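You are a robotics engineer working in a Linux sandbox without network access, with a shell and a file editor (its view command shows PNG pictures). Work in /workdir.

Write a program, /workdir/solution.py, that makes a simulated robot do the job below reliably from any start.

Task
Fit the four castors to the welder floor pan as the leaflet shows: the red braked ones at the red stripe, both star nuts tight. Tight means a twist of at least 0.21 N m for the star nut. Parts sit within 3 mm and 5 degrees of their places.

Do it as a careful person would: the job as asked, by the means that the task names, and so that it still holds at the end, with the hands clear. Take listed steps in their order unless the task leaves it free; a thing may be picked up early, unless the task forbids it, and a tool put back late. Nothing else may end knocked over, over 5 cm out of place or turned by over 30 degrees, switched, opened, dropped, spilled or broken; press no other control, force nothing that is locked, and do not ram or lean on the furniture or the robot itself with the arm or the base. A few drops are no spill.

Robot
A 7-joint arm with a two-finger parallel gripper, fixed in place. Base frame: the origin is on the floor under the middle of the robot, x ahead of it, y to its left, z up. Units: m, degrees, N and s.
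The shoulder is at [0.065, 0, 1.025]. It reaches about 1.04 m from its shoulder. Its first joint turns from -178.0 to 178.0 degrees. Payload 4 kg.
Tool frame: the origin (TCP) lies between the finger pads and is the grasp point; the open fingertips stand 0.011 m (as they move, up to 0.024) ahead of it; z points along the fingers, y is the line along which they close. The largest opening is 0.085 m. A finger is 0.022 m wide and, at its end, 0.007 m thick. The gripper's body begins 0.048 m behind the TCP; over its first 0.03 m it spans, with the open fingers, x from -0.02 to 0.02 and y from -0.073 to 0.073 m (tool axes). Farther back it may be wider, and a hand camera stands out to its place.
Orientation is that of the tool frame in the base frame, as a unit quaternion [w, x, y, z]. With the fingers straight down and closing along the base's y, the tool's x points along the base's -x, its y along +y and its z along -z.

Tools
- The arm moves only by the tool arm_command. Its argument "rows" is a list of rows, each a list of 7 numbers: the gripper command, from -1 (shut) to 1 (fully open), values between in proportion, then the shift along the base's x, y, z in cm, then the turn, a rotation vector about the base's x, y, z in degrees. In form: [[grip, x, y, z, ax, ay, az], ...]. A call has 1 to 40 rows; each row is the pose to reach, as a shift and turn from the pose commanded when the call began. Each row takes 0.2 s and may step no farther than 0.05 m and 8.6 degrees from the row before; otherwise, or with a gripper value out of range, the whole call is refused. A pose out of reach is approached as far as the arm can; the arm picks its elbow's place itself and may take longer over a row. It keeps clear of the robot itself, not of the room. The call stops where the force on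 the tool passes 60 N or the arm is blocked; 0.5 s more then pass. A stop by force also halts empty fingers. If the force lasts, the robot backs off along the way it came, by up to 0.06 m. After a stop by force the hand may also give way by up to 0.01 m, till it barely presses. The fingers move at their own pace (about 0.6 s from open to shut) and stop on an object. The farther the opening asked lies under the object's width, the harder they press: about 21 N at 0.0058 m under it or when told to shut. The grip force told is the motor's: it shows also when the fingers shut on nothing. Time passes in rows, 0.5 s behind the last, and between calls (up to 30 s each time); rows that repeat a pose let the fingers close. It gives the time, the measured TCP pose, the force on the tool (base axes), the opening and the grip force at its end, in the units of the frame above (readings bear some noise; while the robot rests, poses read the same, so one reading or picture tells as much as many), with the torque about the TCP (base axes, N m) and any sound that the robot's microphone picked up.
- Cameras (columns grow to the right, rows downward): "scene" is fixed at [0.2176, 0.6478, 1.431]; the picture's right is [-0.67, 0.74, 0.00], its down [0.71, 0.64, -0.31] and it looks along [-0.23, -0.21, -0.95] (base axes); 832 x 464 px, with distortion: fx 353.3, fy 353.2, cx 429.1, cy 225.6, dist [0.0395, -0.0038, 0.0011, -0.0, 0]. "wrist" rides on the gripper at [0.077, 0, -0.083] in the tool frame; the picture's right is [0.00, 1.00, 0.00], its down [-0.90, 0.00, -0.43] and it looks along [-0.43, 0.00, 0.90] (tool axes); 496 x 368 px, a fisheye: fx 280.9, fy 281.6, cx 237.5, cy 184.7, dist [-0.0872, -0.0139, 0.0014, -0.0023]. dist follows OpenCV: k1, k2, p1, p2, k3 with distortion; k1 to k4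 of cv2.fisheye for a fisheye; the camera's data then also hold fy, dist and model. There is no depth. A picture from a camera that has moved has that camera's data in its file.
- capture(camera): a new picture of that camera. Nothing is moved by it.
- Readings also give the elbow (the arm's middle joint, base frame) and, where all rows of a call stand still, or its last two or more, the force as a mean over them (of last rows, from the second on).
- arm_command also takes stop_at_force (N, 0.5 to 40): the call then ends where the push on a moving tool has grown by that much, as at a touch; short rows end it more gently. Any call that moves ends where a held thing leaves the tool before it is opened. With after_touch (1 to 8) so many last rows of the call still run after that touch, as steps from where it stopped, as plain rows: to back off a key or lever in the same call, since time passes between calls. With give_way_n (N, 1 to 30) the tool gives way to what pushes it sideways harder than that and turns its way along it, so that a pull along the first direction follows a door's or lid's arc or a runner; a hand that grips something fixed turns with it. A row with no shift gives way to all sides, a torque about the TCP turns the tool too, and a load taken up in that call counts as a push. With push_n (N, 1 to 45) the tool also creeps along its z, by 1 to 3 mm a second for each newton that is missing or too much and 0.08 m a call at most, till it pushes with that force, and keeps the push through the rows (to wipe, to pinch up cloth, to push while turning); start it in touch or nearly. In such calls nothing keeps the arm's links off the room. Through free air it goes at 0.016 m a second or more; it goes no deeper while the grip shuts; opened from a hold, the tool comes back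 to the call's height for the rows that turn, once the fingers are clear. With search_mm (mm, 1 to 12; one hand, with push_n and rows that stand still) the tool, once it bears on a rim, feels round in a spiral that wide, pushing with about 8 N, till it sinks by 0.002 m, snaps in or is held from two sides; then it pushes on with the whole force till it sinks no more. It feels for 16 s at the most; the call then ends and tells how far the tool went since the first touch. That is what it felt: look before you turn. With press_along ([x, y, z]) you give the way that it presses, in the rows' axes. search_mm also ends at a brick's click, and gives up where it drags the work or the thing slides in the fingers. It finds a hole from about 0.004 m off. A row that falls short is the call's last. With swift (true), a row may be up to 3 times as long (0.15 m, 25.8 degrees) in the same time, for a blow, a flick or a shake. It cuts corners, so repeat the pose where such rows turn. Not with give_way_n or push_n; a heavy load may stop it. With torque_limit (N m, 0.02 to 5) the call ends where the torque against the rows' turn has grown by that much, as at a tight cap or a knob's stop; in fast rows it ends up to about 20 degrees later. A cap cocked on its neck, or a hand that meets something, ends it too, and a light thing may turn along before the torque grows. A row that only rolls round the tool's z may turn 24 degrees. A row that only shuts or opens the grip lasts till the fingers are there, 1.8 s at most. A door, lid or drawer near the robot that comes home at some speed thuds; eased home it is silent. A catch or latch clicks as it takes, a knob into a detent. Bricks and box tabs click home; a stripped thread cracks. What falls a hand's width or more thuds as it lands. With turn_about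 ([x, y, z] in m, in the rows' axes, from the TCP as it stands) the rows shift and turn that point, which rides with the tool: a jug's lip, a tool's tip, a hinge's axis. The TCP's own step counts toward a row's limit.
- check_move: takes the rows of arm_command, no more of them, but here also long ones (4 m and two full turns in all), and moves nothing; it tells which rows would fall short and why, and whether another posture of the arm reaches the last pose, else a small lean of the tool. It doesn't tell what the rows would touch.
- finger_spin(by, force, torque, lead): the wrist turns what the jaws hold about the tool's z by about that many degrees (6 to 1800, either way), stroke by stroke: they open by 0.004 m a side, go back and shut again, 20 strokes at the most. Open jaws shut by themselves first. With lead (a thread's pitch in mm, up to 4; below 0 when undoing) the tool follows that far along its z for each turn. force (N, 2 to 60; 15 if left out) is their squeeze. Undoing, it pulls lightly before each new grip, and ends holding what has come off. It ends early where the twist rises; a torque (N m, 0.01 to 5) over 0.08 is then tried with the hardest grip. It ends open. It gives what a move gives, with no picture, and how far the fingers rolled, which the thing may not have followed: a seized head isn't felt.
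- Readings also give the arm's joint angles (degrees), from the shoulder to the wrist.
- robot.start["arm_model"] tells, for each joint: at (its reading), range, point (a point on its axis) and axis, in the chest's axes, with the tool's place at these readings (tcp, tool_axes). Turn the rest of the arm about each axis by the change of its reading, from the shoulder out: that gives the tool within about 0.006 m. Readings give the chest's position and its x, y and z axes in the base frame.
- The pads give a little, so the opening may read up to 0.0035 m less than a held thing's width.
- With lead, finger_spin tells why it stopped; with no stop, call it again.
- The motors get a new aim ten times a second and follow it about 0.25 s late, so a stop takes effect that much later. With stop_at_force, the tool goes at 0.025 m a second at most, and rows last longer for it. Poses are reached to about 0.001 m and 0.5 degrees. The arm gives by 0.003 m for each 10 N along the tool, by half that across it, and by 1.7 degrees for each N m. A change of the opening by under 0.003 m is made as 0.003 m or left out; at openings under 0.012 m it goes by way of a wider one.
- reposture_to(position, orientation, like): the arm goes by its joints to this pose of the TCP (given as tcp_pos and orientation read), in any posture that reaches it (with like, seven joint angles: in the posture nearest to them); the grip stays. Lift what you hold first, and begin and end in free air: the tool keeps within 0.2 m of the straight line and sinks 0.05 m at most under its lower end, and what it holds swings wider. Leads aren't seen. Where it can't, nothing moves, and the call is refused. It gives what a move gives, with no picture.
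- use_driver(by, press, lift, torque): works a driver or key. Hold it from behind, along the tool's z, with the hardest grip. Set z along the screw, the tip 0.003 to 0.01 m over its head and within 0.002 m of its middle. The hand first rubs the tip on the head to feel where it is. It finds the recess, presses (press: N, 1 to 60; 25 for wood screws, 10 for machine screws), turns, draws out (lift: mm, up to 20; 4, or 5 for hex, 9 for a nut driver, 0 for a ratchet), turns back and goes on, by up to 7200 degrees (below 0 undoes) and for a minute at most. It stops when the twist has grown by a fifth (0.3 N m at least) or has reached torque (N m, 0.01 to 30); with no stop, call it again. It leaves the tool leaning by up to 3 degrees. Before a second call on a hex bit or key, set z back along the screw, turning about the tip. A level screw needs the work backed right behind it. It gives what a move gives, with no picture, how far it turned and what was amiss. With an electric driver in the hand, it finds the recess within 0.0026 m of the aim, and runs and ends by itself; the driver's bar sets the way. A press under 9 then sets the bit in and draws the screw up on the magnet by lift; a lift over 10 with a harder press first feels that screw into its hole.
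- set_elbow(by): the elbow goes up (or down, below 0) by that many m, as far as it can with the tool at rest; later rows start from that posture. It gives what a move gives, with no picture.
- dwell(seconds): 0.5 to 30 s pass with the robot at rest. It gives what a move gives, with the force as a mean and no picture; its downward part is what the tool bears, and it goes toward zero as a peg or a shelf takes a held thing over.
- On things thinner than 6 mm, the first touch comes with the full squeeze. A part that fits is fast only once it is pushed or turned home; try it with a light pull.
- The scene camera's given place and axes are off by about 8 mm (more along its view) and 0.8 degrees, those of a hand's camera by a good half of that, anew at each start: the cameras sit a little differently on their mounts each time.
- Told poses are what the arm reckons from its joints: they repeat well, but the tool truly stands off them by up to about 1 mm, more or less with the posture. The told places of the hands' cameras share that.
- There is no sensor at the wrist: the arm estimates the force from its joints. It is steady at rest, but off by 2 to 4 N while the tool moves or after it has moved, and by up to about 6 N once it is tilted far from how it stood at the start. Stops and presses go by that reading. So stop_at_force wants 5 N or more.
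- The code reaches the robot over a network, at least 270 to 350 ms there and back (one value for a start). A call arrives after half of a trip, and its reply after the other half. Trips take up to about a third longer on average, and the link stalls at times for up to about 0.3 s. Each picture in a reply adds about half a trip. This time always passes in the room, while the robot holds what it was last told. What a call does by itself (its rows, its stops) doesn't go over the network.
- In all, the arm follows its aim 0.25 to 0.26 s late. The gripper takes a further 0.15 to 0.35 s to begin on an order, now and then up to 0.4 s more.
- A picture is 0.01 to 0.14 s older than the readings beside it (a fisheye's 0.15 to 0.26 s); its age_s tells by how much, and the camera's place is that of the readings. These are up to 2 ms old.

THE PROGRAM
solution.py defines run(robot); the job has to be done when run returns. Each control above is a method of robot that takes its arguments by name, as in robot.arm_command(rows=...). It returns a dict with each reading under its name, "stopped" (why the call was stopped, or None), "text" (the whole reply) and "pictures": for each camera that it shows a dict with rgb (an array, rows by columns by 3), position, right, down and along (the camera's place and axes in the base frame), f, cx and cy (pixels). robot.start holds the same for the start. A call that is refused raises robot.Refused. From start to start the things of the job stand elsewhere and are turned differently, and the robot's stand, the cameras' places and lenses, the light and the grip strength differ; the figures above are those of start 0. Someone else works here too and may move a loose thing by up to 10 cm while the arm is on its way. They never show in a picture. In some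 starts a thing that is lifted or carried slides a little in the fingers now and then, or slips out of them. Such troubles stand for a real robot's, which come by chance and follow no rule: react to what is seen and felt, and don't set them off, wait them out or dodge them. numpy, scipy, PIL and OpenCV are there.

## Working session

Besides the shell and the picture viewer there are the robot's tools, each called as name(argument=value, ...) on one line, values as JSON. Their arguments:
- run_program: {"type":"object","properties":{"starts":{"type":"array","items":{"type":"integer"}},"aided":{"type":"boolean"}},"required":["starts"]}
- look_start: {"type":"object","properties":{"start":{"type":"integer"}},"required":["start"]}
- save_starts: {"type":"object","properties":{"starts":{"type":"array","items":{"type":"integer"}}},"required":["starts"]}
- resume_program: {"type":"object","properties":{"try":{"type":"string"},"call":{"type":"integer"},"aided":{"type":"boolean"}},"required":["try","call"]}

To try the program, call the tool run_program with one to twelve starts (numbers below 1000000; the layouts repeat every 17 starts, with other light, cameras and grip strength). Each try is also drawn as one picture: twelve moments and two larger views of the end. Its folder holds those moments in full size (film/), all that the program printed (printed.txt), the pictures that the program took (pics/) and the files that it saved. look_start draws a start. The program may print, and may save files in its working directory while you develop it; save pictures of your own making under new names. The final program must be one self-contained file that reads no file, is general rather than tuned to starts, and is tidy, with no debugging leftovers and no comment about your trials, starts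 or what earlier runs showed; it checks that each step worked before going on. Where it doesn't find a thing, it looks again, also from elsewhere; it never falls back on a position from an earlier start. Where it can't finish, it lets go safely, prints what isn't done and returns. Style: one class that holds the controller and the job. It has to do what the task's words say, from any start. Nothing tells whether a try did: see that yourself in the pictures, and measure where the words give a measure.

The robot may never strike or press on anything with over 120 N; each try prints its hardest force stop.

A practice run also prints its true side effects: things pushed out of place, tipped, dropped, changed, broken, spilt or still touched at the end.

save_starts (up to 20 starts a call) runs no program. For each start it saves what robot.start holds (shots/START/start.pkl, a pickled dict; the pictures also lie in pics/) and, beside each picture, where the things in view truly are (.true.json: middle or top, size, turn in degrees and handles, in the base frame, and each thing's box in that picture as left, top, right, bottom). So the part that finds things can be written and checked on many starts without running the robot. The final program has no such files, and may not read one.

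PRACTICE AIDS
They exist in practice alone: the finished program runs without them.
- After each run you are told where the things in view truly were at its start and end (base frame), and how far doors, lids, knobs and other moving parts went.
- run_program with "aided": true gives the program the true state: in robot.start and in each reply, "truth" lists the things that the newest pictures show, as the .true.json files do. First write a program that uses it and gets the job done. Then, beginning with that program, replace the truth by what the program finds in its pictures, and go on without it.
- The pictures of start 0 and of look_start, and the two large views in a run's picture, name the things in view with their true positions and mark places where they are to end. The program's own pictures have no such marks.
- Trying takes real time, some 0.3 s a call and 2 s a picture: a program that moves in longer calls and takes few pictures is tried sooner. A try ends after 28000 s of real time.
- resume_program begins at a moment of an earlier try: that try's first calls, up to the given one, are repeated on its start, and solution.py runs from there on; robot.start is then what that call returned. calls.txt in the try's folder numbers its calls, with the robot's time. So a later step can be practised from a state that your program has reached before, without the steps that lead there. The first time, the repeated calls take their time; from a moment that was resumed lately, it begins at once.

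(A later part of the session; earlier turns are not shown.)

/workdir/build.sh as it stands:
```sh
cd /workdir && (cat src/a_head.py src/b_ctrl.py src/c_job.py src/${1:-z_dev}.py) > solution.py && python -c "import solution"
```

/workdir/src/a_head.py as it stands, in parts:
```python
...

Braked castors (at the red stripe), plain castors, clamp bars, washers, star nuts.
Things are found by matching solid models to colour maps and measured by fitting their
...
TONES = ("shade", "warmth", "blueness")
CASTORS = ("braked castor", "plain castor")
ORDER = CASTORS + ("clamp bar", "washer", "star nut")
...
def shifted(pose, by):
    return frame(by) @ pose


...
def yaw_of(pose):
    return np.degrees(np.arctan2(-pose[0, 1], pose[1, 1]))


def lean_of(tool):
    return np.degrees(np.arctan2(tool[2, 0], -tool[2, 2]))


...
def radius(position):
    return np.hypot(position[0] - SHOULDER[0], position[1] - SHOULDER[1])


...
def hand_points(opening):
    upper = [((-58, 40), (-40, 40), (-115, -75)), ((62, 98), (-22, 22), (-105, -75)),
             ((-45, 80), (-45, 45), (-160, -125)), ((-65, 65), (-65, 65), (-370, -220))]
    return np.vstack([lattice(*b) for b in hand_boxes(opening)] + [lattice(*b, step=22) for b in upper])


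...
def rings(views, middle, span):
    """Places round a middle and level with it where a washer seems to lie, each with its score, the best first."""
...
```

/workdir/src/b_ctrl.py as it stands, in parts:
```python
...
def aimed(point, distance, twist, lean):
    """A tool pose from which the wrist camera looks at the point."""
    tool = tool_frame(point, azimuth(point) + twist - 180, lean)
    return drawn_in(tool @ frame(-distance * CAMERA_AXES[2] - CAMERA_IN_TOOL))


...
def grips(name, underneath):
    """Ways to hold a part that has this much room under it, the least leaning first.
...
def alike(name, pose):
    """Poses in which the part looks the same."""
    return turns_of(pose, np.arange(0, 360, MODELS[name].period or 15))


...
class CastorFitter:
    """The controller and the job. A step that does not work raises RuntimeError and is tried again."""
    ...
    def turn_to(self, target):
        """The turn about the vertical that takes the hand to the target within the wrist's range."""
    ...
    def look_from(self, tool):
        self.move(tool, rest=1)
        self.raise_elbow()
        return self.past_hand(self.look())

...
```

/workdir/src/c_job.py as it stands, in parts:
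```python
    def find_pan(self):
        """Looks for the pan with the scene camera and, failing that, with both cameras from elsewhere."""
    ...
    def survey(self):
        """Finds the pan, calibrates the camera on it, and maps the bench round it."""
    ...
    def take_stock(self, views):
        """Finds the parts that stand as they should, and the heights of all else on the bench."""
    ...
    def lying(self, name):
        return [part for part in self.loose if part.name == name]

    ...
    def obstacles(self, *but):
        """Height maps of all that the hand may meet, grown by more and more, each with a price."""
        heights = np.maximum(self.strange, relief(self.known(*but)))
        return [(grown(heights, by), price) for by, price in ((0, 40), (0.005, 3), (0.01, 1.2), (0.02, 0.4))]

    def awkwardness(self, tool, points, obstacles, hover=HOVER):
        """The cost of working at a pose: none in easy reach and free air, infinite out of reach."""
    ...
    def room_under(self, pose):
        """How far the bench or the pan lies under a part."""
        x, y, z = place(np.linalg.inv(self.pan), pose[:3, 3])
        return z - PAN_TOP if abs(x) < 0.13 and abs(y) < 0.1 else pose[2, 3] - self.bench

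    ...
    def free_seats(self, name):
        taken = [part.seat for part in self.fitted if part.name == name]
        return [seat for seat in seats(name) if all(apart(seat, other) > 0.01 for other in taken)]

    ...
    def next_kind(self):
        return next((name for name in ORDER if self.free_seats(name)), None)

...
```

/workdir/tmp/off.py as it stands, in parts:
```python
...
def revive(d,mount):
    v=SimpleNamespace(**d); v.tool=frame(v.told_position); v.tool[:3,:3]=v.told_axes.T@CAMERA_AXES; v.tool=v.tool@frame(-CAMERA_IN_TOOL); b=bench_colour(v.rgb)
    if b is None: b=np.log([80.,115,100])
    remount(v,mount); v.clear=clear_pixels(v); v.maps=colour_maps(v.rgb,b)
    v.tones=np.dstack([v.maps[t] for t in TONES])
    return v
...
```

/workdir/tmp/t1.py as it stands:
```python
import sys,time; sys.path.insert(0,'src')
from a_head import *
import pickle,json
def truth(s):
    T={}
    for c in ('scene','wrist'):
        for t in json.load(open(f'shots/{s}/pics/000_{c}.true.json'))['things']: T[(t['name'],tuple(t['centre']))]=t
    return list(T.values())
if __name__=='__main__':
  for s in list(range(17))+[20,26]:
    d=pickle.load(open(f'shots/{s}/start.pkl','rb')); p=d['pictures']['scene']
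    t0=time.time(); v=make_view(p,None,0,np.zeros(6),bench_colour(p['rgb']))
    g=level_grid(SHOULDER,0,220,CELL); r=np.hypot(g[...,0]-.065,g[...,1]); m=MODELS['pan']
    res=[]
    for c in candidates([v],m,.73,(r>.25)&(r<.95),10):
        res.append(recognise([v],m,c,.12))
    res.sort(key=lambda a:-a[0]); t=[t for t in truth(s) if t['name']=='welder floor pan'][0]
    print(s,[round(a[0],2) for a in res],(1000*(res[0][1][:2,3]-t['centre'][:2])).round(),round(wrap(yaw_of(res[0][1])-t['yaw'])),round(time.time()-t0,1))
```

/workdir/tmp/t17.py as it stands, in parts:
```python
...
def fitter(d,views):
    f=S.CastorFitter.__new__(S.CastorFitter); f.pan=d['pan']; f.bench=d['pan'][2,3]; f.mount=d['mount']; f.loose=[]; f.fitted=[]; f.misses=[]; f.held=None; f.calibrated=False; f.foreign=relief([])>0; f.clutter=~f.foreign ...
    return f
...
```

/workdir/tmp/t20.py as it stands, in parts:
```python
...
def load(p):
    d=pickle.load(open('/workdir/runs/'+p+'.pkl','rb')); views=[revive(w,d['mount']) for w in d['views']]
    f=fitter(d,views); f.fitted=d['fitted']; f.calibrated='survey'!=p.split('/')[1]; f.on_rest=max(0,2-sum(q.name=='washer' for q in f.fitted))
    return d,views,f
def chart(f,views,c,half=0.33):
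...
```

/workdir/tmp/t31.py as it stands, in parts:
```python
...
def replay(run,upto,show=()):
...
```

```bash
cd /workdir; cat tmp/t31.py; cat tmp/off.py; sed -n 1,60p tmp/t20.py; grep -n "^stock\|SETBACK\|washer cost" runs/028_start64/log.txt | cut -c1-170 | head -30; ls runs/028_start64/survey*
```

```text
from t20 import *
import glob,re
def replay(run,upto,show=()):
    fs=sorted(glob.glob(f'/workdir/runs/{run}/survey*.pkl'),key=lambda p:int(re.search(r'survey(\d*)',p).group(1) or 0)); f=None; ims=[]
    for p in fs:
        n=int(re.search(r'survey(\d*)',p).group(1) or 0)
        if n>upto: break
        if n and n not in show: continue
        d=pickle.load(open(p,'rb')); views=[revive(w,d['mount']) for w in d['views']]
        if f is None: f=fitter(d,views)
        f.pan,f.fitted,f.loose,f.misses,f.last_held=d['pan'],d['fitted'],d['loose'],d['misses'],d['last_held']
        f.take_stock(views)
        if n==0: f.foreign=f.clutter; f.calibrated=True
        if n in show: ims.append(chart(f,views,f.pan[:3,3],0.4)); print(n,[(q.name[:6],round(float(q.score),2),q.pose[:3,3].round(3).tolist()) for q in f.loose])
    if ims: cv2.imwrite('m.png',np.hstack(ims)[...,::-1])
    return f,views
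if __name__=='__main__':
    f,views=replay(sys.argv[1],max(map(int,sys.argv[2:])),list(map(int,sys.argv[2:])))
    for p in f.lying('washer')*(len(f.fitted)>5): print('washer plan',f.plan_fitting(p).cost)
import sys,time; sys.path.insert(0,'/workdir/src'); sys.path.insert(0,'/workdir'); sys.path.insert(0,'/workdir/tmp')
from a_head import *
import pickle,json
from t1 import truth
from lib import grid as tile, save
def revive(d,mount):
    v=SimpleNamespace(**d); v.tool=frame(v.told_position); v.tool[:3,:3]=v.told_axes.T@CAMERA_AXES; v.tool=v.tool@frame(-CAMERA_IN_TOOL); b=bench_colour(v.rgb)
    if b is None: b=np.log([80.,115,100])
    remount(v,mount); v.clear=clear_pixels(v); v.maps=colour_maps(v.rgb,b)
    v.tones=np.dstack([v.maps[t] for t in TONES])
    return v
def survey(s,run='007'):
    d=pickle.load(open(f'/workdir/runs/{run}_start{s}/survey.pkl','rb'))
    return d['mount'],d['pan'],[revive(w,d['mount']) for w in d['views']]
def overlay(v,model,pose,scale=3,half=None,col=(255,0,255)):
    im=cv2.resize(v.rgb,None,fx=scale,fy=scale,interpolation=cv2.INTER_CUBIC)
    p,_,_=edge_points(v,model,pose); px=(project(v,place(pose,p))+.5)*scale-.5
    for x,y in px: cv2.circle(im,(int(round(x)),int(round(y))),1,col,-1) if half is None else cv2.circle(im,(int(round(x)),int(round(y))),0,col,-1)
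    if half:
        c=px.mean(0); im=cv2.getRectSubPix(im,(2*half,2*half),(float(round(c[0]))-.5,float(round(c[1]))-.5))
    return im
from t17 import *
def load(p):
    d=pickle.load(open('/workdir/runs/'+p+'.pkl','rb')); views=[revive(w,d['mount']) for w in d['views']]
    f=fitter(d,views); f.fitted=d['fitted']; f.calibrated='survey'!=p.split('/')[1]; f.on_rest=max(0,2-sum(q.name=='washer' for q in f.fitted))
    return d,views,f
def chart(f,views,c,half=0.33):
    g=S.level_grid(c,f.bench,165,half/165); tot=0;seen=1e-6
    for v in views:
        px=S.project(v,g); w=S.sample(v.clear,px)*S.sharpness(v,g)**2; tot=tot+w[...,None]*S.sample(v.rgb,px); seen=seen+w
    im=(tot/seen[...,None]).astype(np.uint8); st=S.at_cells(f.strange,g)
    e=(st>0)&~ndimage.binary_erosion(st>0); im[e]=(255,0,255)
    for p in f.loose:
        x,y=((p.pose[:2,3]-c[:2])/(half/165)+165).astype(int); cv2.circle(im,(x,y),9,(0,255,255),1)
    return cv2.resize(im[::-1],None,fx=1.5,fy=1.5)
if __name__=='__main__':
  ims=[]
  for p in sys.argv[1:]:
    d,views,f=load(p); f.take_stock(views)
    print(p,[(q.name[:6],round(q.score,2),q.pose[:2,3].round(3).tolist()) for q in f.loose if 'nut' in q.name or 'rest' in q.name])
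    ims.append(chart(f,views,f.pan[:3,3]))
  ims+=[ims[0]*0]*(-len(ims)%3)
  cv2.imwrite('m.png',np.vstack([np.hstack(ims[i:i+3]) for i in range(0,len(ims),3)])[...,::-1])
1:stock 0 [('braked', np.float64(0.74)), ('braked', np.float64(0.73)), ('plain ', np.float64(0.62)), ('plain ', np.float64(0.61)), ('clamp ', np.float64(0.72)), ('clamp '
55:SETBACK 440 the plain castor is not where it was
57:stock 40 [('clamp ', np.float64(0.61)), ('washer', np.float64(0.73)), ('star n', np.float64(0.61)), ('star n', np.float64(0.59)), ('washer', np.float32(0.78)), ('washe
81:SETBACK 712 no clamp bar was found
83:stock 59 [('clamp ', np.float64(0.44)), ('washer', np.float64(0.75)), ('star n', np.float64(0.64)), ('star n', np.float64(0.53)), ('washer', np.float32(0.79)), ('washe
94:washer cost 4.2 lean 0 twists -23 37 
104:SETBACK 871 no washer can be reached
106:stock 76 [('washer', np.float64(0.82)), ('star n', np.float64(0.64)), ('star n', np.float64(0.59)), ('washer', np.float32(0.8))]
107:SETBACK 901 no washer can be reached
109:stock 77 [('washer', np.float64(0.79)), ('star n', np.float64(0.65)), ('star n', np.float64(0.64)), ('washer', np.float32(0.8))]
110:SETBACK 939 no washer can be reached
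112:stock 78 [('washer', np.float64(0.79)), ('star n', np.float64(0.68)), ('star n', np.float64(0.63)), ('washer', np.float32(0.8))]
113:SETBACK 976 no washer can be reached
115:stock 79 [('washer', np.float64(0.81)), ('star n', np.float64(0.67)), ('star n', np.float64(0.66)), ('washer', np.float32(0.8))]
116:SETBACK 1012 no washer can be reached
118:stock 80 [('washer', np.float64(0.83)), ('star n', np.float64(0.67)), ('star n', np.float64(0.63)), ('washer', np.float32(0.8))]
119:SETBACK 1050 no washer can be reached
121:stock 81 [('washer', np.float64(0.85)), ('star n', np.float64(0.67)), ('star n', np.float64(0.59)), ('washer', np.float32(0.8))]
122:SETBACK 1089 no washer can be reached
124:stock 82 [('washer', np.float64(0.81)), ('star n', np.float64(0.68)), ('star n', np.float64(0.64)), ('washer', np.float32(0.8))]
125:SETBACK 1127 no washer can be reached
127:stock 83 [('washer', np.float64(0.84)), ('star n', np.float64(0.67)), ('star n', np.float64(0.65)), ('washer', np.float32(0.8))]
128:SETBACK 1163 no washer can be reached
130:stock 84 [('washer', np.float64(0.85)), ('star n', np.float64(0.68)), ('star n', np.float64(0.59)), ('washer', np.float32(0.8))]
131:SETBACK 1201 no washer can be reached
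133:stock 85 [('washer', np.float64(0.82)), ('star n', np.float64(0.66)), ('star n', np.float64(0.65)), ('washer', np.float32(0.8))]
134:SETBACK 1238 no washer can be reached
136:stock 86 [('washer', np.float64(0.84)), ('star n', np.float64(0.68)), ('star n', np.float64(0.65)), ('washer', np.float32(0.8))]
137:SETBACK 1274 no washer can be reached
runs/028_start64/survey.pkl
runs/028_start64/survey40.pkl
runs/028_start64/survey59.pkl
runs/028_start64/survey76.pkl
runs/028_start64/survey77.pkl
runs/028_start64/survey78.pkl
runs/028_start64/survey79.pkl
runs/028_start64/survey80.pkl
runs/028_start64/survey81.pkl
runs/028_start64/survey82.pkl
runs/028_start64/survey83.pkl
runs/028_start64/survey84.pkl
runs/028_start64/survey85.pkl
runs/028_start64/survey86.pkl
```

```bash
cd /workdir/tmp; cat t17.py | head -30; cat > t50.py <<'EOF'
from t31 import *
def why(f,part):
    obs=f.obstacles(part)
    print(part.name,'pose',part.pose[:3,3].round(4),'room',round(f.room_under(part.pose),4),'radius',round(S.radius(part.pose[:3,3]),3))
    rows=[]
    for g in S.grips(part.name,f.room_under(part.pose)):
        pts=np.vstack([S.hand_points(g.width),S.hand_points(g.width+S.PLAY)])
        a=f.awkwardness(part.pose@g.tool,pts,obs)
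        b=min(f.awkwardness(S.shifted(f.pan@p@g.tool,0.007*S.UP),pts,obs) for seat in f.free_seats(part.name) for p in S.alike(part.name,seat))
        rows.append((g.cost+a,b,S.lean_of(g.tool),S.yaw_of(g.tool)))
    rows=np.array(rows); print('best pick',rows[np.argsort(rows[:,0])[:3]].round(1).tolist()); print('best put',rows[np.argsort(rows[:,1])[:3]].round(1).tolist())
    return rows
if __name__=='__main__':
    f,views=replay(sys.argv[1],int(sys.argv[2]),[int(sys.argv[2])])
    for p in f.lying(f.next_kind()): why(f,p)
EOF
time python t50.py 028_start64 76; sed -n 94,104p ../runs/028_start64/log.txt | cut -c1-120
```

```text
# offline stock check on all recorded first surveys
from off import *
import glob, io, contextlib, solution as S
S.CastorFitter.log=lambda *a: None
def fitter(d,views):
    f=S.CastorFitter.__new__(S.CastorFitter); f.pan=d['pan']; f.bench=d['pan'][2,3]; f.mount=d['mount']; f.loose=[]; f.fitted=[]; f.misses=[]; f.held=None; f.calibrated=False; f.foreign=relief([])>0; f.clutter=~f.foreign; f.outline=bench_plan(bench_colours(views,f.bench)[0],f.bench)
    return f
if __name__=='__main__':
  for p in sorted(sum((glob.glob(f'/workdir/runs/{r}_start*/survey.pkl') for r in sys.argv[1:]),[])):
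    d=pickle.load(open(p,'rb')); views=[revive(w,d['mount']) for w in d['views']]; s=int(p.split('start')[1].split('/')[0])%17
    f=fitter(d,views); f.take_stock(views)
    T=json.load(open(glob.glob(f'/workdir/shots/{s}/pics/*scene.true.json')[0]))['things']
    out=[]
    for part in f.loose:
        n={'washer':'wide washer'}.get(part.name,part.name)
        e=min([np.hypot(*(part.pose[:2,3]-x['centre'][:2])) for x in T if x['name']==n] or [-1])
        out.append(f"{part.name[:2]}{part.score:.2f}"+('' if 0<=e<.006 else f'!{e*1000:.0f}'))
    print(p.split('/')[3],len(out),' '.join(out))
76 [('washer', 0.82, [0.258, 0.408, 0.73]), ('star n', 0.64, [0.426, 0.346, 0.73]), ('star n', 0.59, [0.158, 0.492, 0.73]), ('washer', 0.8, [0.23, 0.417, 0.73])]
washer pose [0.2301 0.4172 0.7298] room -0.0001 radius 0.449
best pick [[40.0, 1.6, -0.0, -135.0], [40.0, 1.6, -0.0, -150.0], [40.0, 1.6, -0.0, -105.0]]
best put [[41.3, 1.2, 5.0, -0.0], [41.8, 1.2, 5.0, 15.0], [42.4, 1.2, 5.0, 30.0]]
washer cost 4.2 lean 0 twists -23 37 
  68 t829 measure washer sc 0.798 sh 0.83 n 73 d [ 0.2 -0.8  0. ] 0.0 err [-0.4  0.5 -0.1]
  69 t840 grasp washer sc 0.024 sh 0.63 n 37 d [-0.3  0.4  0. ] 0.0 err [-0.7  0.9 -0.1]
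  70 t851 hold washer sc 0.700 sh 0.70 n 42 d [ 0.1 -0.3  0. ] 0.0 err [-0.2  0.3 -0.4]
  71 t851 pan pan sc 0.730 sh 0.77 n 203 d [ 0.3 -0.   0. ] 0.0 err [0.5 0.3 0.1]
  72 t856 hold washer sc 0.583 sh 0.58 n 35 d [ 0. -0.  0.] -0.0 err [-0.2  0.6 -1.1]
  73 t856 pan pan sc 0.649 sh 0.84 n 209 d [-0.1 -0.1 -0.1] -0.1 err [ 0.4  0.3 -0.1]
washer down: height 6.1 end 6.5 False
  74 t871 pan pan sc 0.770 sh 0.77 n 209 d [-0.3  0.2 -0.1] 0.1 err [ 0.   0.5 -0.2]
  75 t871 sits washer sc 0.655 sh 0.61 n 54 d [-0.9 -0.   0. ] -0.0 err [-0.3  1.1 -0.2]
SETBACK 871 no washer can be reached
real	0m40.494s
user	0m38.173s
sys	0m2.811s
```

```bash
cd /workdir/tmp; cat > t51.py <<'EOF'
from t31 import *
d=pickle.load(open(f'/workdir/runs/{sys.argv[1]}/survey{sys.argv[2]}.pkl','rb')); views=[revive(w,d['mount']) for w in d['views']]
t=d['truth']; t=(t['things'] if isinstance(t,dict) else t) or []
print([(x['name'],np.round(x['centre'],3).tolist()) for x in t if 'washer' in x['name']])
print('earlier',[(p.name,p.pose[:3,3].round(3).tolist()) for p in d['loose'] if 'washer' in p.name], 'misses',[(a,b[:3,3].round(3).tolist()) for a,b in d['misses']])
f=fitter(d,views); f.fitted=d['fitted']; f.misses=d['misses']; f.take_stock(views)
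rest=f.lying('washer rest')[0]
for mid,span in ((rest.pose[:3,3]+S.REST_TOP*S.UP,0.09),(rest.pose[:3,3],0.09)):
    print([(round(float(s),2),p[:3,3].round(3).tolist(),round(f.room_under(p),4)) for s,p in S.rings(views,mid,span)[:3]])
print([(p.name,p.pose[:3,3].round(3).tolist()) for p in f.loose if 'washer' in p.name], f.pan[:3,3], S.yaw_of(f.pan))
EOF
python t51.py 028_start64 76;  python t51.py 028_start64 59
```

```text
[('wide washer', [0.456, 0.496, 0.77]), ('wide washer', [0.282, 0.392, 0.746]), ('washer rest', [0.259, 0.409, 0.737])]
earlier [('washer rest', [0.258, 0.408, 0.73]), ('washer', [0.23, 0.417, 0.73])] misses [('plain castor', [0.53, 0.375, 0.73]), (0.0497, [0.543, 0.369, 0.782])]
[(0.25, [0.344, 0.497, 0.745], np.float64(-0.005)), (0.21, [0.228, 0.34, 0.745], np.float64(0.015))]
[(0.22, [0.223, 0.326, 0.73], np.float64(0.0))]
[('washer rest', [0.258, 0.408, 0.73])] [0.39729673 0.56536982 0.73021856] -48.45290247768169
[('wide washer', [0.236, 0.427, 0.746]), ('wide washer', [0.282, 0.392, 0.746])]
earlier [('washer rest', [0.258, 0.408, 0.73]), ('washer', [0.235, 0.428, 0.745]), ('washer', [0.23, 0.416, 0.73])] misses [('plain castor', [0.53, 0.375, 0.73]), (0.0497, [0.543, 0.369, 0.782])]
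[(0.79, [0.235, 0.428, 0.745], np.float64(0.015)), (0.21, [0.276, 0.409, 0.745], np.float64(0.015))]
[(0.8, [0.23, 0.417, 0.73], np.float64(0.0)), (0.25, [0.347, 0.491, 0.73], np.float64(-0.02)), (0.22, [0.273, 0.396, 0.73], np.float64(0.0))]
[('washer rest', [0.258, 0.408, 0.73]), ('washer', [0.235, 0.428, 0.745]), ('washer', [0.23, 0.417, 0.73])] [0.39706884 0.56517801 0.72980966] -48.47571829345174
```

View /workdir/tmp/m.png

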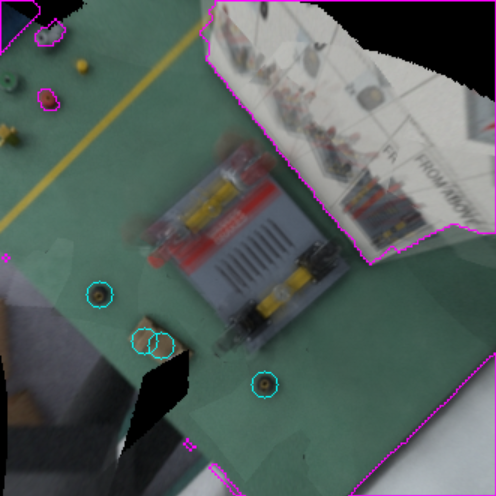

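```bash
cd /workdir/tmp; cat > t52.py <<'EOF'
from t20 import *
ims=[]
for a in sys.argv[1:]:
    d=pickle.load(open(f'/workdir/runs/{a}/survey.pkl','rb')); views=[revive(w,d['mount']) for w in d['views']]
    f=fitter(d,views); f.take_stock(views); s=int(a.split('start')[1])%17
    im=chart(f,views,f.pan[:3,3],0.42)
    T=json.load(open(glob.glob(f'/workdir/shots/{s}/pics/*scene.true.json')[0]))['things']
    for x in T:
        if x['name'] in ('braked castor','plain castor','clamp bar','wide washer','star nut'):
            p=(np.array(x['centre'][:2])-f.pan[:2,3])/(0.42/165)+165; cv2.drawMarker(im,(int(p[0]*1.5),int((330-p[1])*1.5)),(255,255,255),cv2.MARKER_CROSS,6)
    cv2.putText(im,a,(5,20),0,0.6,(255,255,0),2); ims.append(im)
    print(a,[(q.name[:6],round(float(q.score),2)) for q in f.loose])
ims+=[ims[0]*0]*(-len(ims)%2)
cv2.imwrite('m.png',np.vstack([np.hstack(ims[i:i+2]) for i in range(0,len(ims),2)])[...,::-1])
EOF
python t52.py 028_start71 028_start67 028_start66 028_start68
```

```text
028_start71 [('braked', 0.73), ('plain ', 0.51), ('clamp ', 0.73), ('washer', 0.78), ('star n', 0.74), ('star n', 0.7), ('washer', 0.81), ('washer', 0.79)]
028_start67 [('braked', 0.74), ('braked', 0.71), ('plain ', 0.66), ('plain ', 0.62), ('clamp ', 0.77), ('clamp ', 0.73), ('washer', 0.68), ('star n', 0.59), ('star n', 0.54), ('washer', 0.8), ('washer', 0.8)]
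028_start66 [('braked', 0.77), ('braked', 0.67), ('plain ', 0.67), ('plain ', 0.54), ('clamp ', 0.73), ('clamp ', 0.59), ('washer', 0.78), ('star n', 0.58), ('star n', 0.55), ('washer', 0.81), ('washer', 0.79)]
028_start68 [('braked', 0.75), ('braked', 0.74), ('plain ', 0.65), ('plain ', 0.62), ('clamp ', 0.7), ('clamp ', 0.69), ('washer', 0.78), ('star n', 0.67), ('star n', 0.61), ('washer', 0.8), ('washer', 0.79)]
```

View /workdir/tmp/m.png

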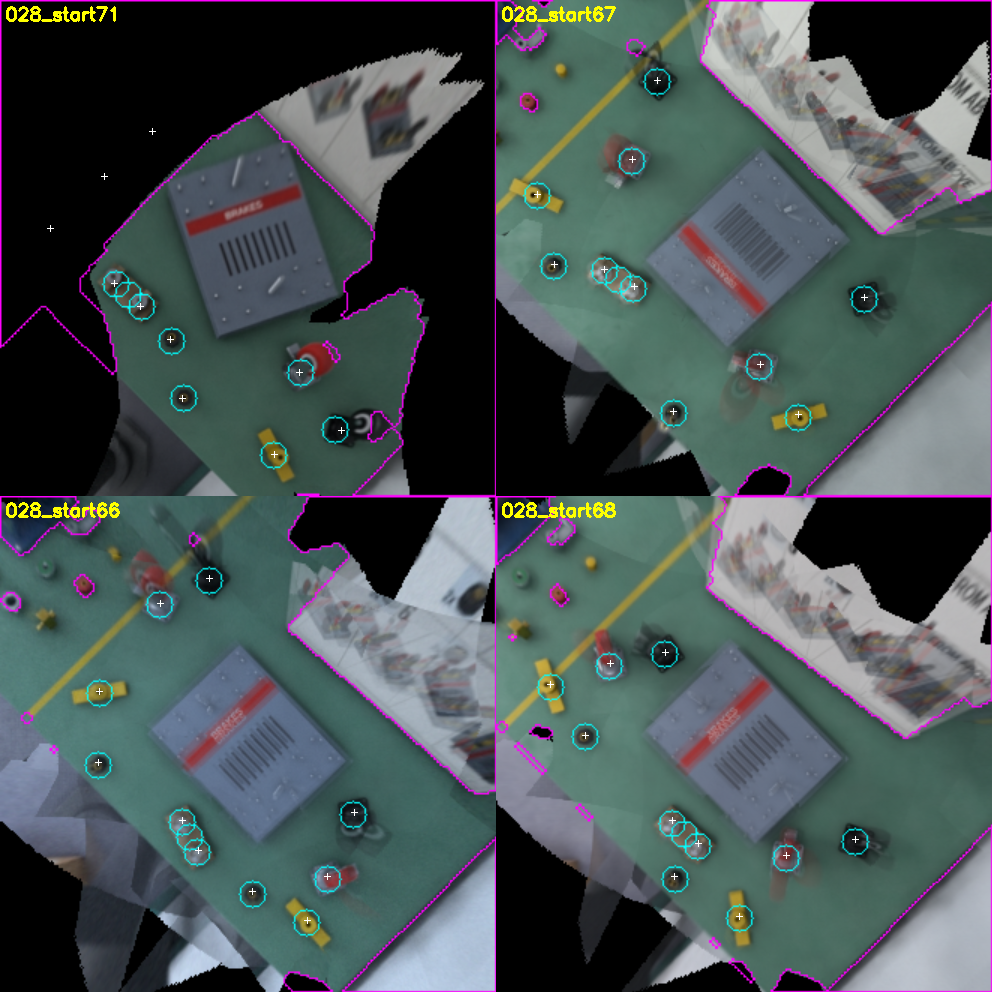

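```bash
cd /workdir; head -12 runs/028_start71/log.txt | cut -c1-150; head -30 runs/028_start71/calls.txt | cut -c1-200; python - <<'EOF'
import pickle,numpy as np
d=pickle.load(open('/workdir/runs/028_start71/survey.pkl','rb'))
for v in d['views']: print(v['tool'][:3,3].round(3), v['tool'][:3,2].round(2), v['tool'][:3,1].round(2))
EOF
```

```text
stock 0 [('braked', np.float64(0.73)), ('plain ', np.float64(0.51)), ('clamp ', np.float64(0.73)), ('washer', np.float64(0.78)), ('star n', np.float64
SETBACK 30 no braked castor can be reached
  1 t75 pan pan sc 0.898 sh 0.83 n 202 d [-0.9 -0.2 -1.4] -0.0 err [0.1 0.8 5. ]
stock 1 [('braked', np.float64(0.77)), ('plain ', np.float64(0.72)), ('clamp ', np.float64(0.76)), ('washer', np.float64(0.76)), ('star n', np.float64
INSPECT 2 t106 braked sc 0.99 askew True tilt 119 foot 16 err [-134.7  192.5    6.2] true tilt 0
righting: cost 0.1 width 0.02 leans 0 0
SETBACK 131 the arm did not get through (None)
  3 t144 pan pan sc 0.876 sh 0.85 n 321 d [-0.6 -0.2 -0.4] -0.1 err [-0.5  0.6  4.5]
stock 3 [('braked', np.float64(0.78)), ('plain ', np.float64(0.67)), ('clamp ', np.float64(0.79)), ('washer', np.float64(0.78)), ('star n', np.float64
INSPECT 4 t182 braked sc 1.00 askew True tilt 120 foot 22 err [-109.4  195.4   12.2] true tilt 0
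righting: cost 0.2 width 0.02 leans 5 5
SETBACK 206 the arm did not get through (None)
1 0.2 s capture
2 9.6 s arm_command
3 10.7 s set_elbow
4 11.0 s capture
5 12.4 s arm_command
6 13.5 s set_elbow
7 13.8 s capture
8 15.0 s arm_command
9 16.2 s set_elbow
10 16.5 s capture
11 17.8 s arm_command
12 18.9 s set_elbow
13 19.1 s capture
14 20.3 s arm_command
15 21.4 s set_elbow
16 21.8 s capture
17 23.0 s arm_command
18 24.1 s set_elbow
19 24.4 s capture
20 25.6 s arm_command
21 26.9 s set_elbow
22 27.2 s capture
23 28.4 s arm_command
24 29.6 s set_elbow
25 29.8 s capture
26 54.3 s arm_command
27 55.5 s arm_command
28 57.7 s arm_command
29 59.3 s set_elbow
30 61.3 s arm_command
[0.448 0.293 0.97 ] [-0.05 -0.   -1.  ] [-0.02  1.   -0.  ]
[0.45  0.294 0.97 ] [-0.05 -0.   -1.  ] [-0.02  1.   -0.  ]
[0.451 0.295 0.971] [-0.04  0.01 -1.  ] [0.01 1.   0.01]
[0.451 0.296 0.971] [-0.05  0.01 -1.  ] [0.02 1.   0.01]
[0.453 0.297 0.97 ] [-0.05  0.01 -1.  ] [0.04 1.   0.01]
[0.454 0.297 0.971] [-0.04  0.02 -1.  ] [0.07 1.   0.02]
[0.456 0.297 0.971] [-0.05  0.02 -1.  ] [0.15 0.99 0.01]
[0.455 0.297 0.97 ] [-0.05  0.02 -1.  ] [0.16 0.99 0.01]
```

```bash
cd /workdir; ls runs/028_start71 runs/028_start71/film | head -60 | tr '\n' ' '; ls shots; python - <<'EOF'
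import pickle,numpy as np,glob
for s in (3,):
    d=pickle.load(open(f'/workdir/shots/{s}/start.pkl','rb')); print(d['tcp_pos'],d['orientation'],d['joint angles'],d['elbow'])
for p in sorted(glob.glob('/workdir/shots/*/start.pkl')):
    d=pickle.load(open(p,'rb')); print(p.split('/')[3],np.round(d['tcp_pos'],2),np.round(d['joint angles']),np.round(d['elbow'],2))
print([ (j['range']) for j in d['arm_model']['joints']] if 'joints' in d['arm_model'] else d['arm_model'])
EOF
```

```text
runs/028_start71: calls.txt film film.png insp002.pkl insp004.pkl insp006.pkl insp008.pkl insp010.pkl insp013.pkl insp015.pkl insp017.pkl insp019.pkl insp021.pkl insp023.pkl insp025.pkl log.txt pics printed.txt solution.py survey.pkl survey1.pkl survey11.pkl survey12.pkl survey14.pkl survey16.pkl survey18.pkl survey20.pkl survey22.pkl survey24.pkl survey3.pkl survey5.pkl survey7.pkl survey9.pkl v001.pkl v003.pkl v005.pkl v007.pkl v009.pkl v011.pkl v012.pkl v014.pkl v016.pkl v018.pkl v020.pkl v022.pkl v024.pkl  runs/028_start71/film: 00_0s.png 01_20s.png 02_66s.png 03_100s.png 04_144s.png 05_216s.png 06_283s.png 07_390s.png 08_511s.png 09_670s.png 10_824s.png 0
1
10
11
12
13
14
15
16
2
20
26
3
4
5
6
7
8
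9
[0.0764, 0.4534, 1.038] [0.0, 0.0, 1.0, 0.001] [87.0, 20.5, -1.0, 82.6, 0.3, 76.8, 91.9] [0.073, 0.147, 1.4189]
0 [0.   0.46 1.04] [94. 22. -4. 80.  2. 78. 82.] [0.05 0.16 1.41]
1 [0.38 0.19 1.08] [ -2.  13. -41.  90.   8.  81. 141.] [ 0.15 -0.01  1.44]
10 [0.43 0.18 1.06] [ -8.  20. -47.  87.  14.  80. 139.] [ 0.19 -0.03  1.42]
11 [-0.02  0.38  1.06] [ 90.  11. -13.  91.   3.  78.  76.] [0.06 0.08 1.44]
12 [0.49 0.24 1.01] [ 10.  30. -32.  77.  16.  77. 138.] [0.26 0.03 1.39]
13 [0.17 0.43 1.07] [ 72.  18.  -6.  81.   2.  81. 102.] [0.11 0.12 1.42]
14 [-0.02  0.46  0.99] [94. 24. -8. 86.  4. 70. 78.] [0.05 0.17 1.41]
15 [0.17 0.43 1.01] [ 74.  20.  -2.  89.   1.  71. 104.] [0.1  0.14 1.42]
16 [0.23 0.41 1.05] [ 67.  18.  -0.  84.   0.  78. 112.] [0.12 0.12 1.43]
2 [0.24 0.39 1.04] [ 65.  18.  -1.  86.   0.  76. 114.] [0.12 0.11 1.43]
20 [0.01 0.46 1.03] [96. 22. -1. 81.  0. 77. 84.] [0.05 0.16 1.42]
26 [0.41 0.2  1.01] [  5.  19. -34.  94.  11.  70. 139.] [0.19 0.   1.42]
3 [0.08 0.45 1.04] [87. 20. -1. 83.  0. 77. 92.] [0.07 0.15 1.42]
4 [0.43 0.18 1.  ] [ -1.  21. -37.  95.  13.  69. 142.] [ 0.2  -0.01  1.42]
5 [0.3  0.4  1.03] [ 56.  23.  -5.  81.   2.  77. 119.] [0.16 0.13 1.41]
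6 [0.03 0.46 1.01] [93. 23. -1. 85.  0. 72. 86.] [0.06 0.16 1.41]
7 [0.48 0.25 1.02] [ 15.  28. -26.  76.  12.  78. 139.] [0.25 0.05 1.4 ]
8 [0.19 0.42 1.04] [ 74.  18.   1.  85.  -0.  77. 108.] [0.1  0.13 1.42]
9 [-0.04  0.46  1.03] [ 94.  24. -13.  80.   5.  77.  73.] [0.05 0.17 1.41]
{'at': [93.97, 23.57, -13.33, 79.78, 5.41, 77.23, 72.56], 'range': [[-175.0, 175.0], [-126.0, 126.0], [-175.0, 175.0], [2.0, 145.0], [-175.0, 175.0], [-117.0, 117.0], [-175.0, 175.0]], 'point': [[0.06, 0.0, -0.1284], [0.0654, 0.0004, 0.0], [0.0659, 0.0847, 0.1928], [0.054, 0.1669, 0.3862], [-0.013, 0.3591, 0.3409], [-0.0441, 0.4576, 0.3176], [-0.0443, 0.4577, 0.1501]], 'axis': [[0.0, 0.0, 1.0], [-0.9976, -0.0693, 0.0], [0.0277, -0.3989, -0.9166], [-0.9561, -0.2782, 0.0922], [0.292, -0.9307, 0.2204], [-0.9541, -0.2994, 0.0001], [0.0003, -0.0006, 1.0]], 'slides': [False, False, False, False, False, False, False], 'tcp': [-0.0443, 0.4577, 0.0081], 'tool_axes': [[-1.0, 0.0005, 0.0003], [0.0005, 1.0, 0.0006], [-0.0003, 0.0006, -1.0]]}
```

```bash
cd /workdir; cat > src/z_exp3.py <<'EOF'


class Spy:
    def __init__(self, robot):
        self._r = robot

    def __getattr__(self, name):
        thing = getattr(self._r, name)
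        if name in ("start", "Refused"):
            return thing

        def call(**args):
            reply = thing(**args)
            if name != "capture":
                print(name, len(args.get("rows", [])), np.round(args["rows"][-1], 1) if "rows" in args else "", np.round(reply["tcp_pos"], 3), np.round(reply["joint angles"]), np.round(reply["elbow"], 2), reply["stopped"])
                print("    ", reply["text"][:330].replace("\n", " | "))
            return reply
        return call


def run(robot):
    import contextlib, traceback
    with open("log.txt", "w", buffering=1) as out, contextlib.redirect_stdout(out):
        f = CastorFitter(Spy(robot))
        print(robot.start["tcp_pos"], robot.start["joint angles"])
        f.find_pan()
        print("pan", f.pan[:3, 3])
        for distance, twist, lean in ((0.30, 130, 5), (0.24, 60, 0), (0.38, 0, 25)):
            t = aimed(f.pan[:3, 3], distance, twist, lean)
            print("AIM", t[:3, 3].round(3), yaw_of(t), f.turn_to(t))
            f.look_from(t)
EOF
sh build.sh z_exp3
```

```text
(no output)
```

run_program(starts=[71])

```text
start 71: the program ran to its end; ended at 18 s after 10 calls; force stops 0; side effects: none; picture: runs/030_start71/film.png
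truly, at the start (base frame, m): welder floor pan middle [0.5, 0.562, 0.756], turned -71.0 degrees; braked castor middle [0.59, 0.35, 0.732], turned 117.0 degrees; braked castor middle [0.259, 0.683, 0.732], turned -141.0 degrees; clamp bar middle [0.167, 0.596, 0.739], turned 7.0 degrees; wide washer middle [0.276, 0.502, 0.746], turned -42.0 degrees; plain castor middle [0.339, 0.76, 0.732], turned 167.0 degrees; plain castor middle [0.66, 0.253, 0.732], turned 76.0 degrees; clamp bar middle [0.547, 0.211, 0.739], turned 27.0 degrees; wide washer middle [0.319, 0.463, 0.746], turned -42.0 degrees; star nut middle [0.37, 0.406, 0.736], turned -44.0 degrees; star nut middle [0.391, 0.307, 0.736], turned -101.0 degrees; plain castor wheel middle [0.663, 0.267, 0.771], turned to -0.0 degrees (shut 0.0, open 360.0); plain castor fork middle [0.661, 0.258, 0.752], turned to 0.0 degrees (shut 0.0, open 360.0); braked castor wheel middle [0.584, 0.363, 0.771], turned to -0.0 degrees (shut 0.0, open 360.0); braked castor fork middle [0.588, 0.355, 0.752], turned to 0.0 degrees (shut 0.0, open 360.0)
truly, at the end (base frame, m): welder floor pan middle [0.5, 0.562, 0.756], turned -71.0 degrees; braked castor middle [0.59, 0.35, 0.732], turned 117.0 degrees; braked castor middle [0.259, 0.683, 0.732], turned -141.0 degrees; clamp bar middle [0.167, 0.596, 0.739], turned 7.0 degrees; wide washer middle [0.276, 0.502, 0.746], turned -42.0 degrees; plain castor middle [0.339, 0.76, 0.732], turned 167.0 degrees; plain castor middle [0.66, 0.253, 0.732], turned 76.0 degrees; clamp bar middle [0.547, 0.211, 0.739], turned 27.0 degrees; wide washer middle [0.319, 0.463, 0.746], turned -42.0 degrees; star nut middle [0.37, 0.406, 0.736], turned -44.0 degrees; star nut middle [0.391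, 0.307, 0.736], turned -101.0 degrees; braked castor wheel middle [0.584, 0.363, 0.771], turned to -0.0 degrees (shut 0.0, open 360.0); braked castor fork middle [0.588, 0.355, 0.752], turned to 0.0 degrees (shut 0.0, open 360.0); braked castor pedal middle [0.574, 0.381, 0.742], turned to -0.0 degrees (shut 0.0, open 24.0); plain castor wheel middle [0.663, 0.267, 0.771], turned to -0.0 degrees (shut 0.0, open 360.0); plain castor fork middle [0.661, 0.258, 0.752], turned to 0.0 degrees (shut 0.0, open 360.0)
truly, parts that move: plain castor wheel turns from 0 (shut) to 360 (open) degrees: -0 at the start, -0 to -0 on the way, -0 at the end; plain castor fork turns from 0 (shut) to 360 (open) degrees: 0 at the start, 0 to 0 on the way, 0 at the end; braked castor wheel turns from 0 (shut) to 360 (open) degrees: -0 at the start, -0 to -0 on the way, -0 at the end; braked castor fork turns from 0 (shut) to 360 (open) degrees: 0 at the start, 0 to 0 on the way, 0 at the end; braked castor pedal turns from 0 (shut) to 24 (open) degrees: -0 at the start, -0 to -0 on the way, -0 at the end
```

```bash
cd /workdir; cut -c1-420 runs/030_start71/log.txt
```

```text
[0.4583, 0.0468, 1.0226] [132.6, -40.7, 88.3, 96.2, 40.7, 86.2, 132.1]
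pan [0.5025 0.5625 0.73  ]
AIM [0.438 0.521 0.922] 2.125016348901795 2.124787165096137
arm_command 14 [  1.   -2.   47.4 -10.1  -0.3   5.1   2.1] [0.448 0.293 0.971] [175. -55.  94.  84.  52.  91. 103.] [ 0.4  -0.01  1.27] None
     time_s: 10.4 | tcp_pos: [0.4479, 0.2931, 0.9706] | orientation: [-0.024, -0.009, 1.0, 0.0] | ft_force: [0.5, 0.8, 0.7] | ft_torque: [-0.11, 0.1, 0.03] | opening: 0.0853 | grip_force: 0.0 | joint angles: [175.4, -55.1, 93.7, 83.7, 52.3, 91.2, 102.9] | elbow: [0.4011, -0.0148, 1.271] | out of reach, approached as far as the arm can: row 7 (row 7: j
set_elbow 0  [0.448 0.293 0.971] [175. -54.  95.  84.  51.  90. 104.] [ 0.4  -0.02  1.28] None
     time_s: 11.6 | tcp_pos: [0.448, 0.2927, 0.9709] | orientation: [-0.024, -0.009, 1.0, 0.0] | ft_force: [1.5, 0.6, -0.1] | ft_torque: [-0.09, 0.24, 0.01] | opening: 0.0853 | grip_force: 0.0 | joint angles: [175.4, -54.3, 94.8, 83.6, 51.4, 90.5, 103.6] | elbow: [0.398, -0.0151, 1.2758] | out of reach, approached as far as the arm can: row 1 | chest po
AIM [0.46  0.542 0.864] -67.8749836510982 -68.94953198103937
arm_command 6 [  1.    0.7  14.9  -6.4  -0.7  -1.5 -41.4] [0.449 0.293 0.97 ] [176. -54.  95.  83.  51.  90. 103.] [ 0.4  -0.01  1.27] None
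     time_s: 13.2 | tcp_pos: [0.4487, 0.2933, 0.97] | orientation: [-0.024, -0.004, 1.0, 0.0] | ft_force: [2.0, 0.0, -0.7] | ft_torque: [-0.03, 0.34, -0.01] | opening: 0.0853 | grip_force: 0.1 | joint angles: [175.5, -54.3, 95.0, 83.4, 51.4, 90.4, 103.3] | elbow: [0.3979, -0.014, 1.2749] | out of reach, approached as far as the arm can: row 1 (row 1: 
set_elbow 0  [0.449 0.293 0.97 ] [175. -54.  95.  84.  51.  90. 103.] [ 0.4  -0.02  1.28] None
     time_s: 14.3 | tcp_pos: [0.4487, 0.2931, 0.9702] | orientation: [-0.024, -0.004, 1.0, 0.0] | ft_force: [1.9, 0.1, -1.0] | ft_torque: [-0.06, 0.33, -0.02] | opening: 0.0853 | grip_force: 0.0 | joint angles: [175.4, -54.3, 94.9, 83.5, 51.4, 90.4, 103.3] | elbow: [0.3979, -0.0152, 1.2752] | out of reach, approached as far as the arm can: row 1 | chest
AIM [0.483 0.538 1.002] -127.87498365109822 -128.43441236733898
arm_command 6 [  1.    1.1   8.1   1.1   2.6   7.1 -42.7] [0.449 0.294 0.971] [176. -55.  94.  83.  52.  91. 102.] [ 0.4  -0.02  1.27] None
     time_s: 15.8 | tcp_pos: [0.4488, 0.2939, 0.9707] | orientation: [-0.024, 0.0, 1.0, 0.001] | ft_force: [1.3, 0.5, -0.3] | ft_torque: [-0.13, 0.29, -0.02] | opening: 0.0853 | grip_force: 0.1 | joint angles: [175.5, -55.0, 94.0, 83.4, 52.1, 91.0, 102.2] | elbow: [0.4008, -0.0151, 1.2709] | out of reach, approached as far as the arm can: row 1 (row 1
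set_elbow 0  [0.449 0.294 0.971] [176. -54.  95.  83.  51.  90. 103.] [ 0.4  -0.01  1.27] None
     time_s: 17.0 | tcp_pos: [0.4491, 0.2936, 0.9708] | orientation: [-0.024, 0.0, 1.0, 0.001] | ft_force: [1.4, 0.0, -0.3] | ft_torque: [-0.05, 0.27, -0.01] | opening: 0.0853 | grip_force: 0.0 | joint angles: [175.5, -54.3, 95.0, 83.4, 51.4, 90.3, 102.8] | elbow: [0.398, -0.0141, 1.275] | out of reach, approached as far as the arm can: row 1 | chest po
```

save_starts(starts=[100,101,102,103,104,105,106,107,108,109,110,111,112,113,114,115,116,117,118,119])

```text
shots/100: start.pkl, pics/000_scene.true.json, pics/000_wrist.true.json
shots/101: start.pkl, pics/000_scene.true.json, pics/000_wrist.true.json
shots/102: start.pkl, pics/000_scene.true.json, pics/000_wrist.true.json
shots/103: start.pkl, pics/000_scene.true.json, pics/000_wrist.true.json
shots/104: start.pkl, pics/000_scene.true.json, pics/000_wrist.true.json
shots/105: start.pkl, pics/000_scene.true.json, pics/000_wrist.true.json
shots/106: start.pkl, pics/000_scene.true.json, pics/000_wrist.true.json
shots/107: start.pkl, pics/000_scene.true.json, pics/000_wrist.true.json
shots/108: start.pkl, pics/000_scene.true.json, pics/000_wrist.true.json
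shots/109: start.pkl, pics/000_scene.true.json, pics/000_wrist.true.json
shots/110: start.pkl, pics/000_scene.true.json, pics/000_wrist.true.json
shots/111: start.pkl, pics/000_scene.true.json, pics/000_wrist.true.json
shots/112: start.pkl, pics/000_scene.true.json, pics/000_wrist.true.json
shots/113: start.pkl, pics/000_scene.true.json, pics/000_wrist.true.json
shots/114: start.pkl, pics/000_scene.true.json, pics/000_wrist.true.json
shots/115: start.pkl, pics/000_scene.true.json, pics/000_wrist.true.json
shots/116: start.pkl, pics/000_scene.true.json, pics/000_wrist.true.json
shots/117: start.pkl, pics/000_scene.true.json, pics/000_wrist.true.json
shots/118: start.pkl, pics/000_scene.true.json, pics/000_wrist.true.json
shots/119: start.pkl, pics/000_scene.true.json, pics/000_wrist.true.json
```

save_starts(starts=[120,121,122,123,124,125,126,127,128,129,130,131,132,133,134,135,136,137,138,139])

```text
shots/120: start.pkl, pics/000_scene.true.json, pics/000_wrist.true.json
shots/121: start.pkl, pics/000_scene.true.json, pics/000_wrist.true.json
shots/122: start.pkl, pics/000_scene.true.json, pics/000_wrist.true.json
shots/123: start.pkl, pics/000_scene.true.json, pics/000_wrist.true.json
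shots/124: start.pkl, pics/000_scene.true.json, pics/000_wrist.true.json
shots/125: start.pkl, pics/000_scene.true.json, pics/000_wrist.true.json
shots/126: start.pkl, pics/000_scene.true.json, pics/000_wrist.true.json
shots/127: start.pkl, pics/000_scene.true.json, pics/000_wrist.true.json
shots/128: start.pkl, pics/000_scene.true.json, pics/000_wrist.true.json
shots/129: start.pkl, pics/000_scene.true.json, pics/000_wrist.true.json
shots/130: start.pkl, pics/000_scene.true.json, pics/000_wrist.true.json
shots/131: start.pkl, pics/000_scene.true.json, pics/000_wrist.true.json
shots/132: start.pkl, pics/000_scene.true.json, pics/000_wrist.true.json
shots/133: start.pkl, pics/000_scene.true.json, pics/000_wrist.true.json
shots/134: start.pkl, pics/000_scene.true.json, pics/000_wrist.true.json
shots/135: start.pkl, pics/000_scene.true.json, pics/000_wrist.true.json
shots/136: start.pkl, pics/000_scene.true.json, pics/000_wrist.true.json
shots/137: start.pkl, pics/000_scene.true.json, pics/000_wrist.true.json
shots/138: start.pkl, pics/000_scene.true.json, pics/000_wrist.true.json
shots/139: start.pkl, pics/000_scene.true.json, pics/000_wrist.true.json
```

save_starts(starts=[140,141,142,143,144,145,146,147,148,149,150,151,152,153,154,155,156,157,158,159])

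```text
shots/140: start.pkl, pics/000_scene.true.json, pics/000_wrist.true.json
shots/141: start.pkl, pics/000_scene.true.json, pics/000_wrist.true.json
shots/142: start.pkl, pics/000_scene.true.json, pics/000_wrist.true.json
shots/143: start.pkl, pics/000_scene.true.json, pics/000_wrist.true.json
shots/144: start.pkl, pics/000_scene.true.json, pics/000_wrist.true.json
shots/145: start.pkl, pics/000_scene.true.json, pics/000_wrist.true.json
shots/146: start.pkl, pics/000_scene.true.json, pics/000_wrist.true.json
shots/147: start.pkl, pics/000_scene.true.json, pics/000_wrist.true.json
shots/148: start.pkl, pics/000_scene.true.json, pics/000_wrist.true.json
shots/149: start.pkl, pics/000_scene.true.json, pics/000_wrist.true.json
shots/150: start.pkl, pics/000_scene.true.json, pics/000_wrist.true.json
shots/151: start.pkl, pics/000_scene.true.json, pics/000_wrist.true.json
shots/152: start.pkl, pics/000_scene.true.json, pics/000_wrist.true.json
shots/153: start.pkl, pics/000_scene.true.json, pics/000_wrist.true.json
shots/154: start.pkl, pics/000_scene.true.json, pics/000_wrist.true.json
shots/155: start.pkl, pics/000_scene.true.json, pics/000_wrist.true.json
shots/156: start.pkl, pics/000_scene.true.json, pics/000_wrist.true.json
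shots/157: start.pkl, pics/000_scene.true.json, pics/000_wrist.true.json
shots/158: start.pkl, pics/000_scene.true.json, pics/000_wrist.true.json
shots/159: start.pkl, pics/000_scene.true.json, pics/000_wrist.true.json
```

```bash
cd /workdir; python - <<'EOF'
import pickle,numpy as np,glob
R=[]
for s in range(100,160):
    d=pickle.load(open(f'/workdir/shots/{s}/start.pkl','rb')); R.append(np.r_[s,d['tcp_pos'],d['joint angles'],d['elbow']])
R=np.array(R); np.set_printoptions(suppress=True,linewidth=150)
odd=(R[:,5]<5)|(np.abs(R[:,6])>50)|(np.abs(R[:,8])>30)
print(R[odd].round(2)); print('min',R[~odd].min(0).round(2)); print('max',R[~odd].max(0).round(2))
EOF
```

```text
[[ 110.      0.44    0.1     1.08  -31.1    25.1   -70.3    85.2    23.6    86.1   141.1     0.2    -0.1     1.41]
 [ 115.      0.37    0.06    0.98  -45.7    17.2   -70.    112.2    18.2    63.    148.      0.14   -0.09    1.43]
 [ 118.      0.42    0.05    1.08  -47.7    30.9   -89.8    90.3    30.9    89.7   137.8     0.19   -0.16    1.39]
 [ 120.      0.37    0.07    1.01 -103.3   -34.7   -77.9   107.9   -34.2    81.9  -146.6     0.11    0.24    1.37]
 [ 143.      0.42    0.09    1.08  -39.9    23.6   -77.5    89.5    23.1    85.4   141.5     0.18   -0.11    1.41]
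 [ 144.      0.44    0.13    1.08  -25.4    24.    -65.7    84.7    22.     85.2   139.9     0.21   -0.08    1.41]
 [ 149.      0.37    0.07    1.    -47.     16.5   -73.4   109.8    17.3    66.3   147.1     0.13   -0.09    1.43]
 [ 151.      0.37    0.08    1.07  -56.     16.6   -87.1    99.2    16.8    80.3   146.1     0.11   -0.1     1.43]
 [ 152.      0.45    0.11    1.04  -26.6    24.8   -63.2    90.6    22.5    78.5   141.      0.21   -0.08    1.41]
 [ 158.      0.43    0.15    1.08  -20.1    23.1   -62.7    84.8    20.5    84.5   137.4     0.21   -0.06    1.41]]
min [100.    -0.07   0.11   0.97 -16.1   11.5  -47.7   70.6   -1.4   64.6   69.3    0.04  -0.05   1.39]
max [159.     0.5    0.48   1.08  97.    31.1    4.2   99.5   17.8   84.5  145.7    0.27   0.2    1.44]
```

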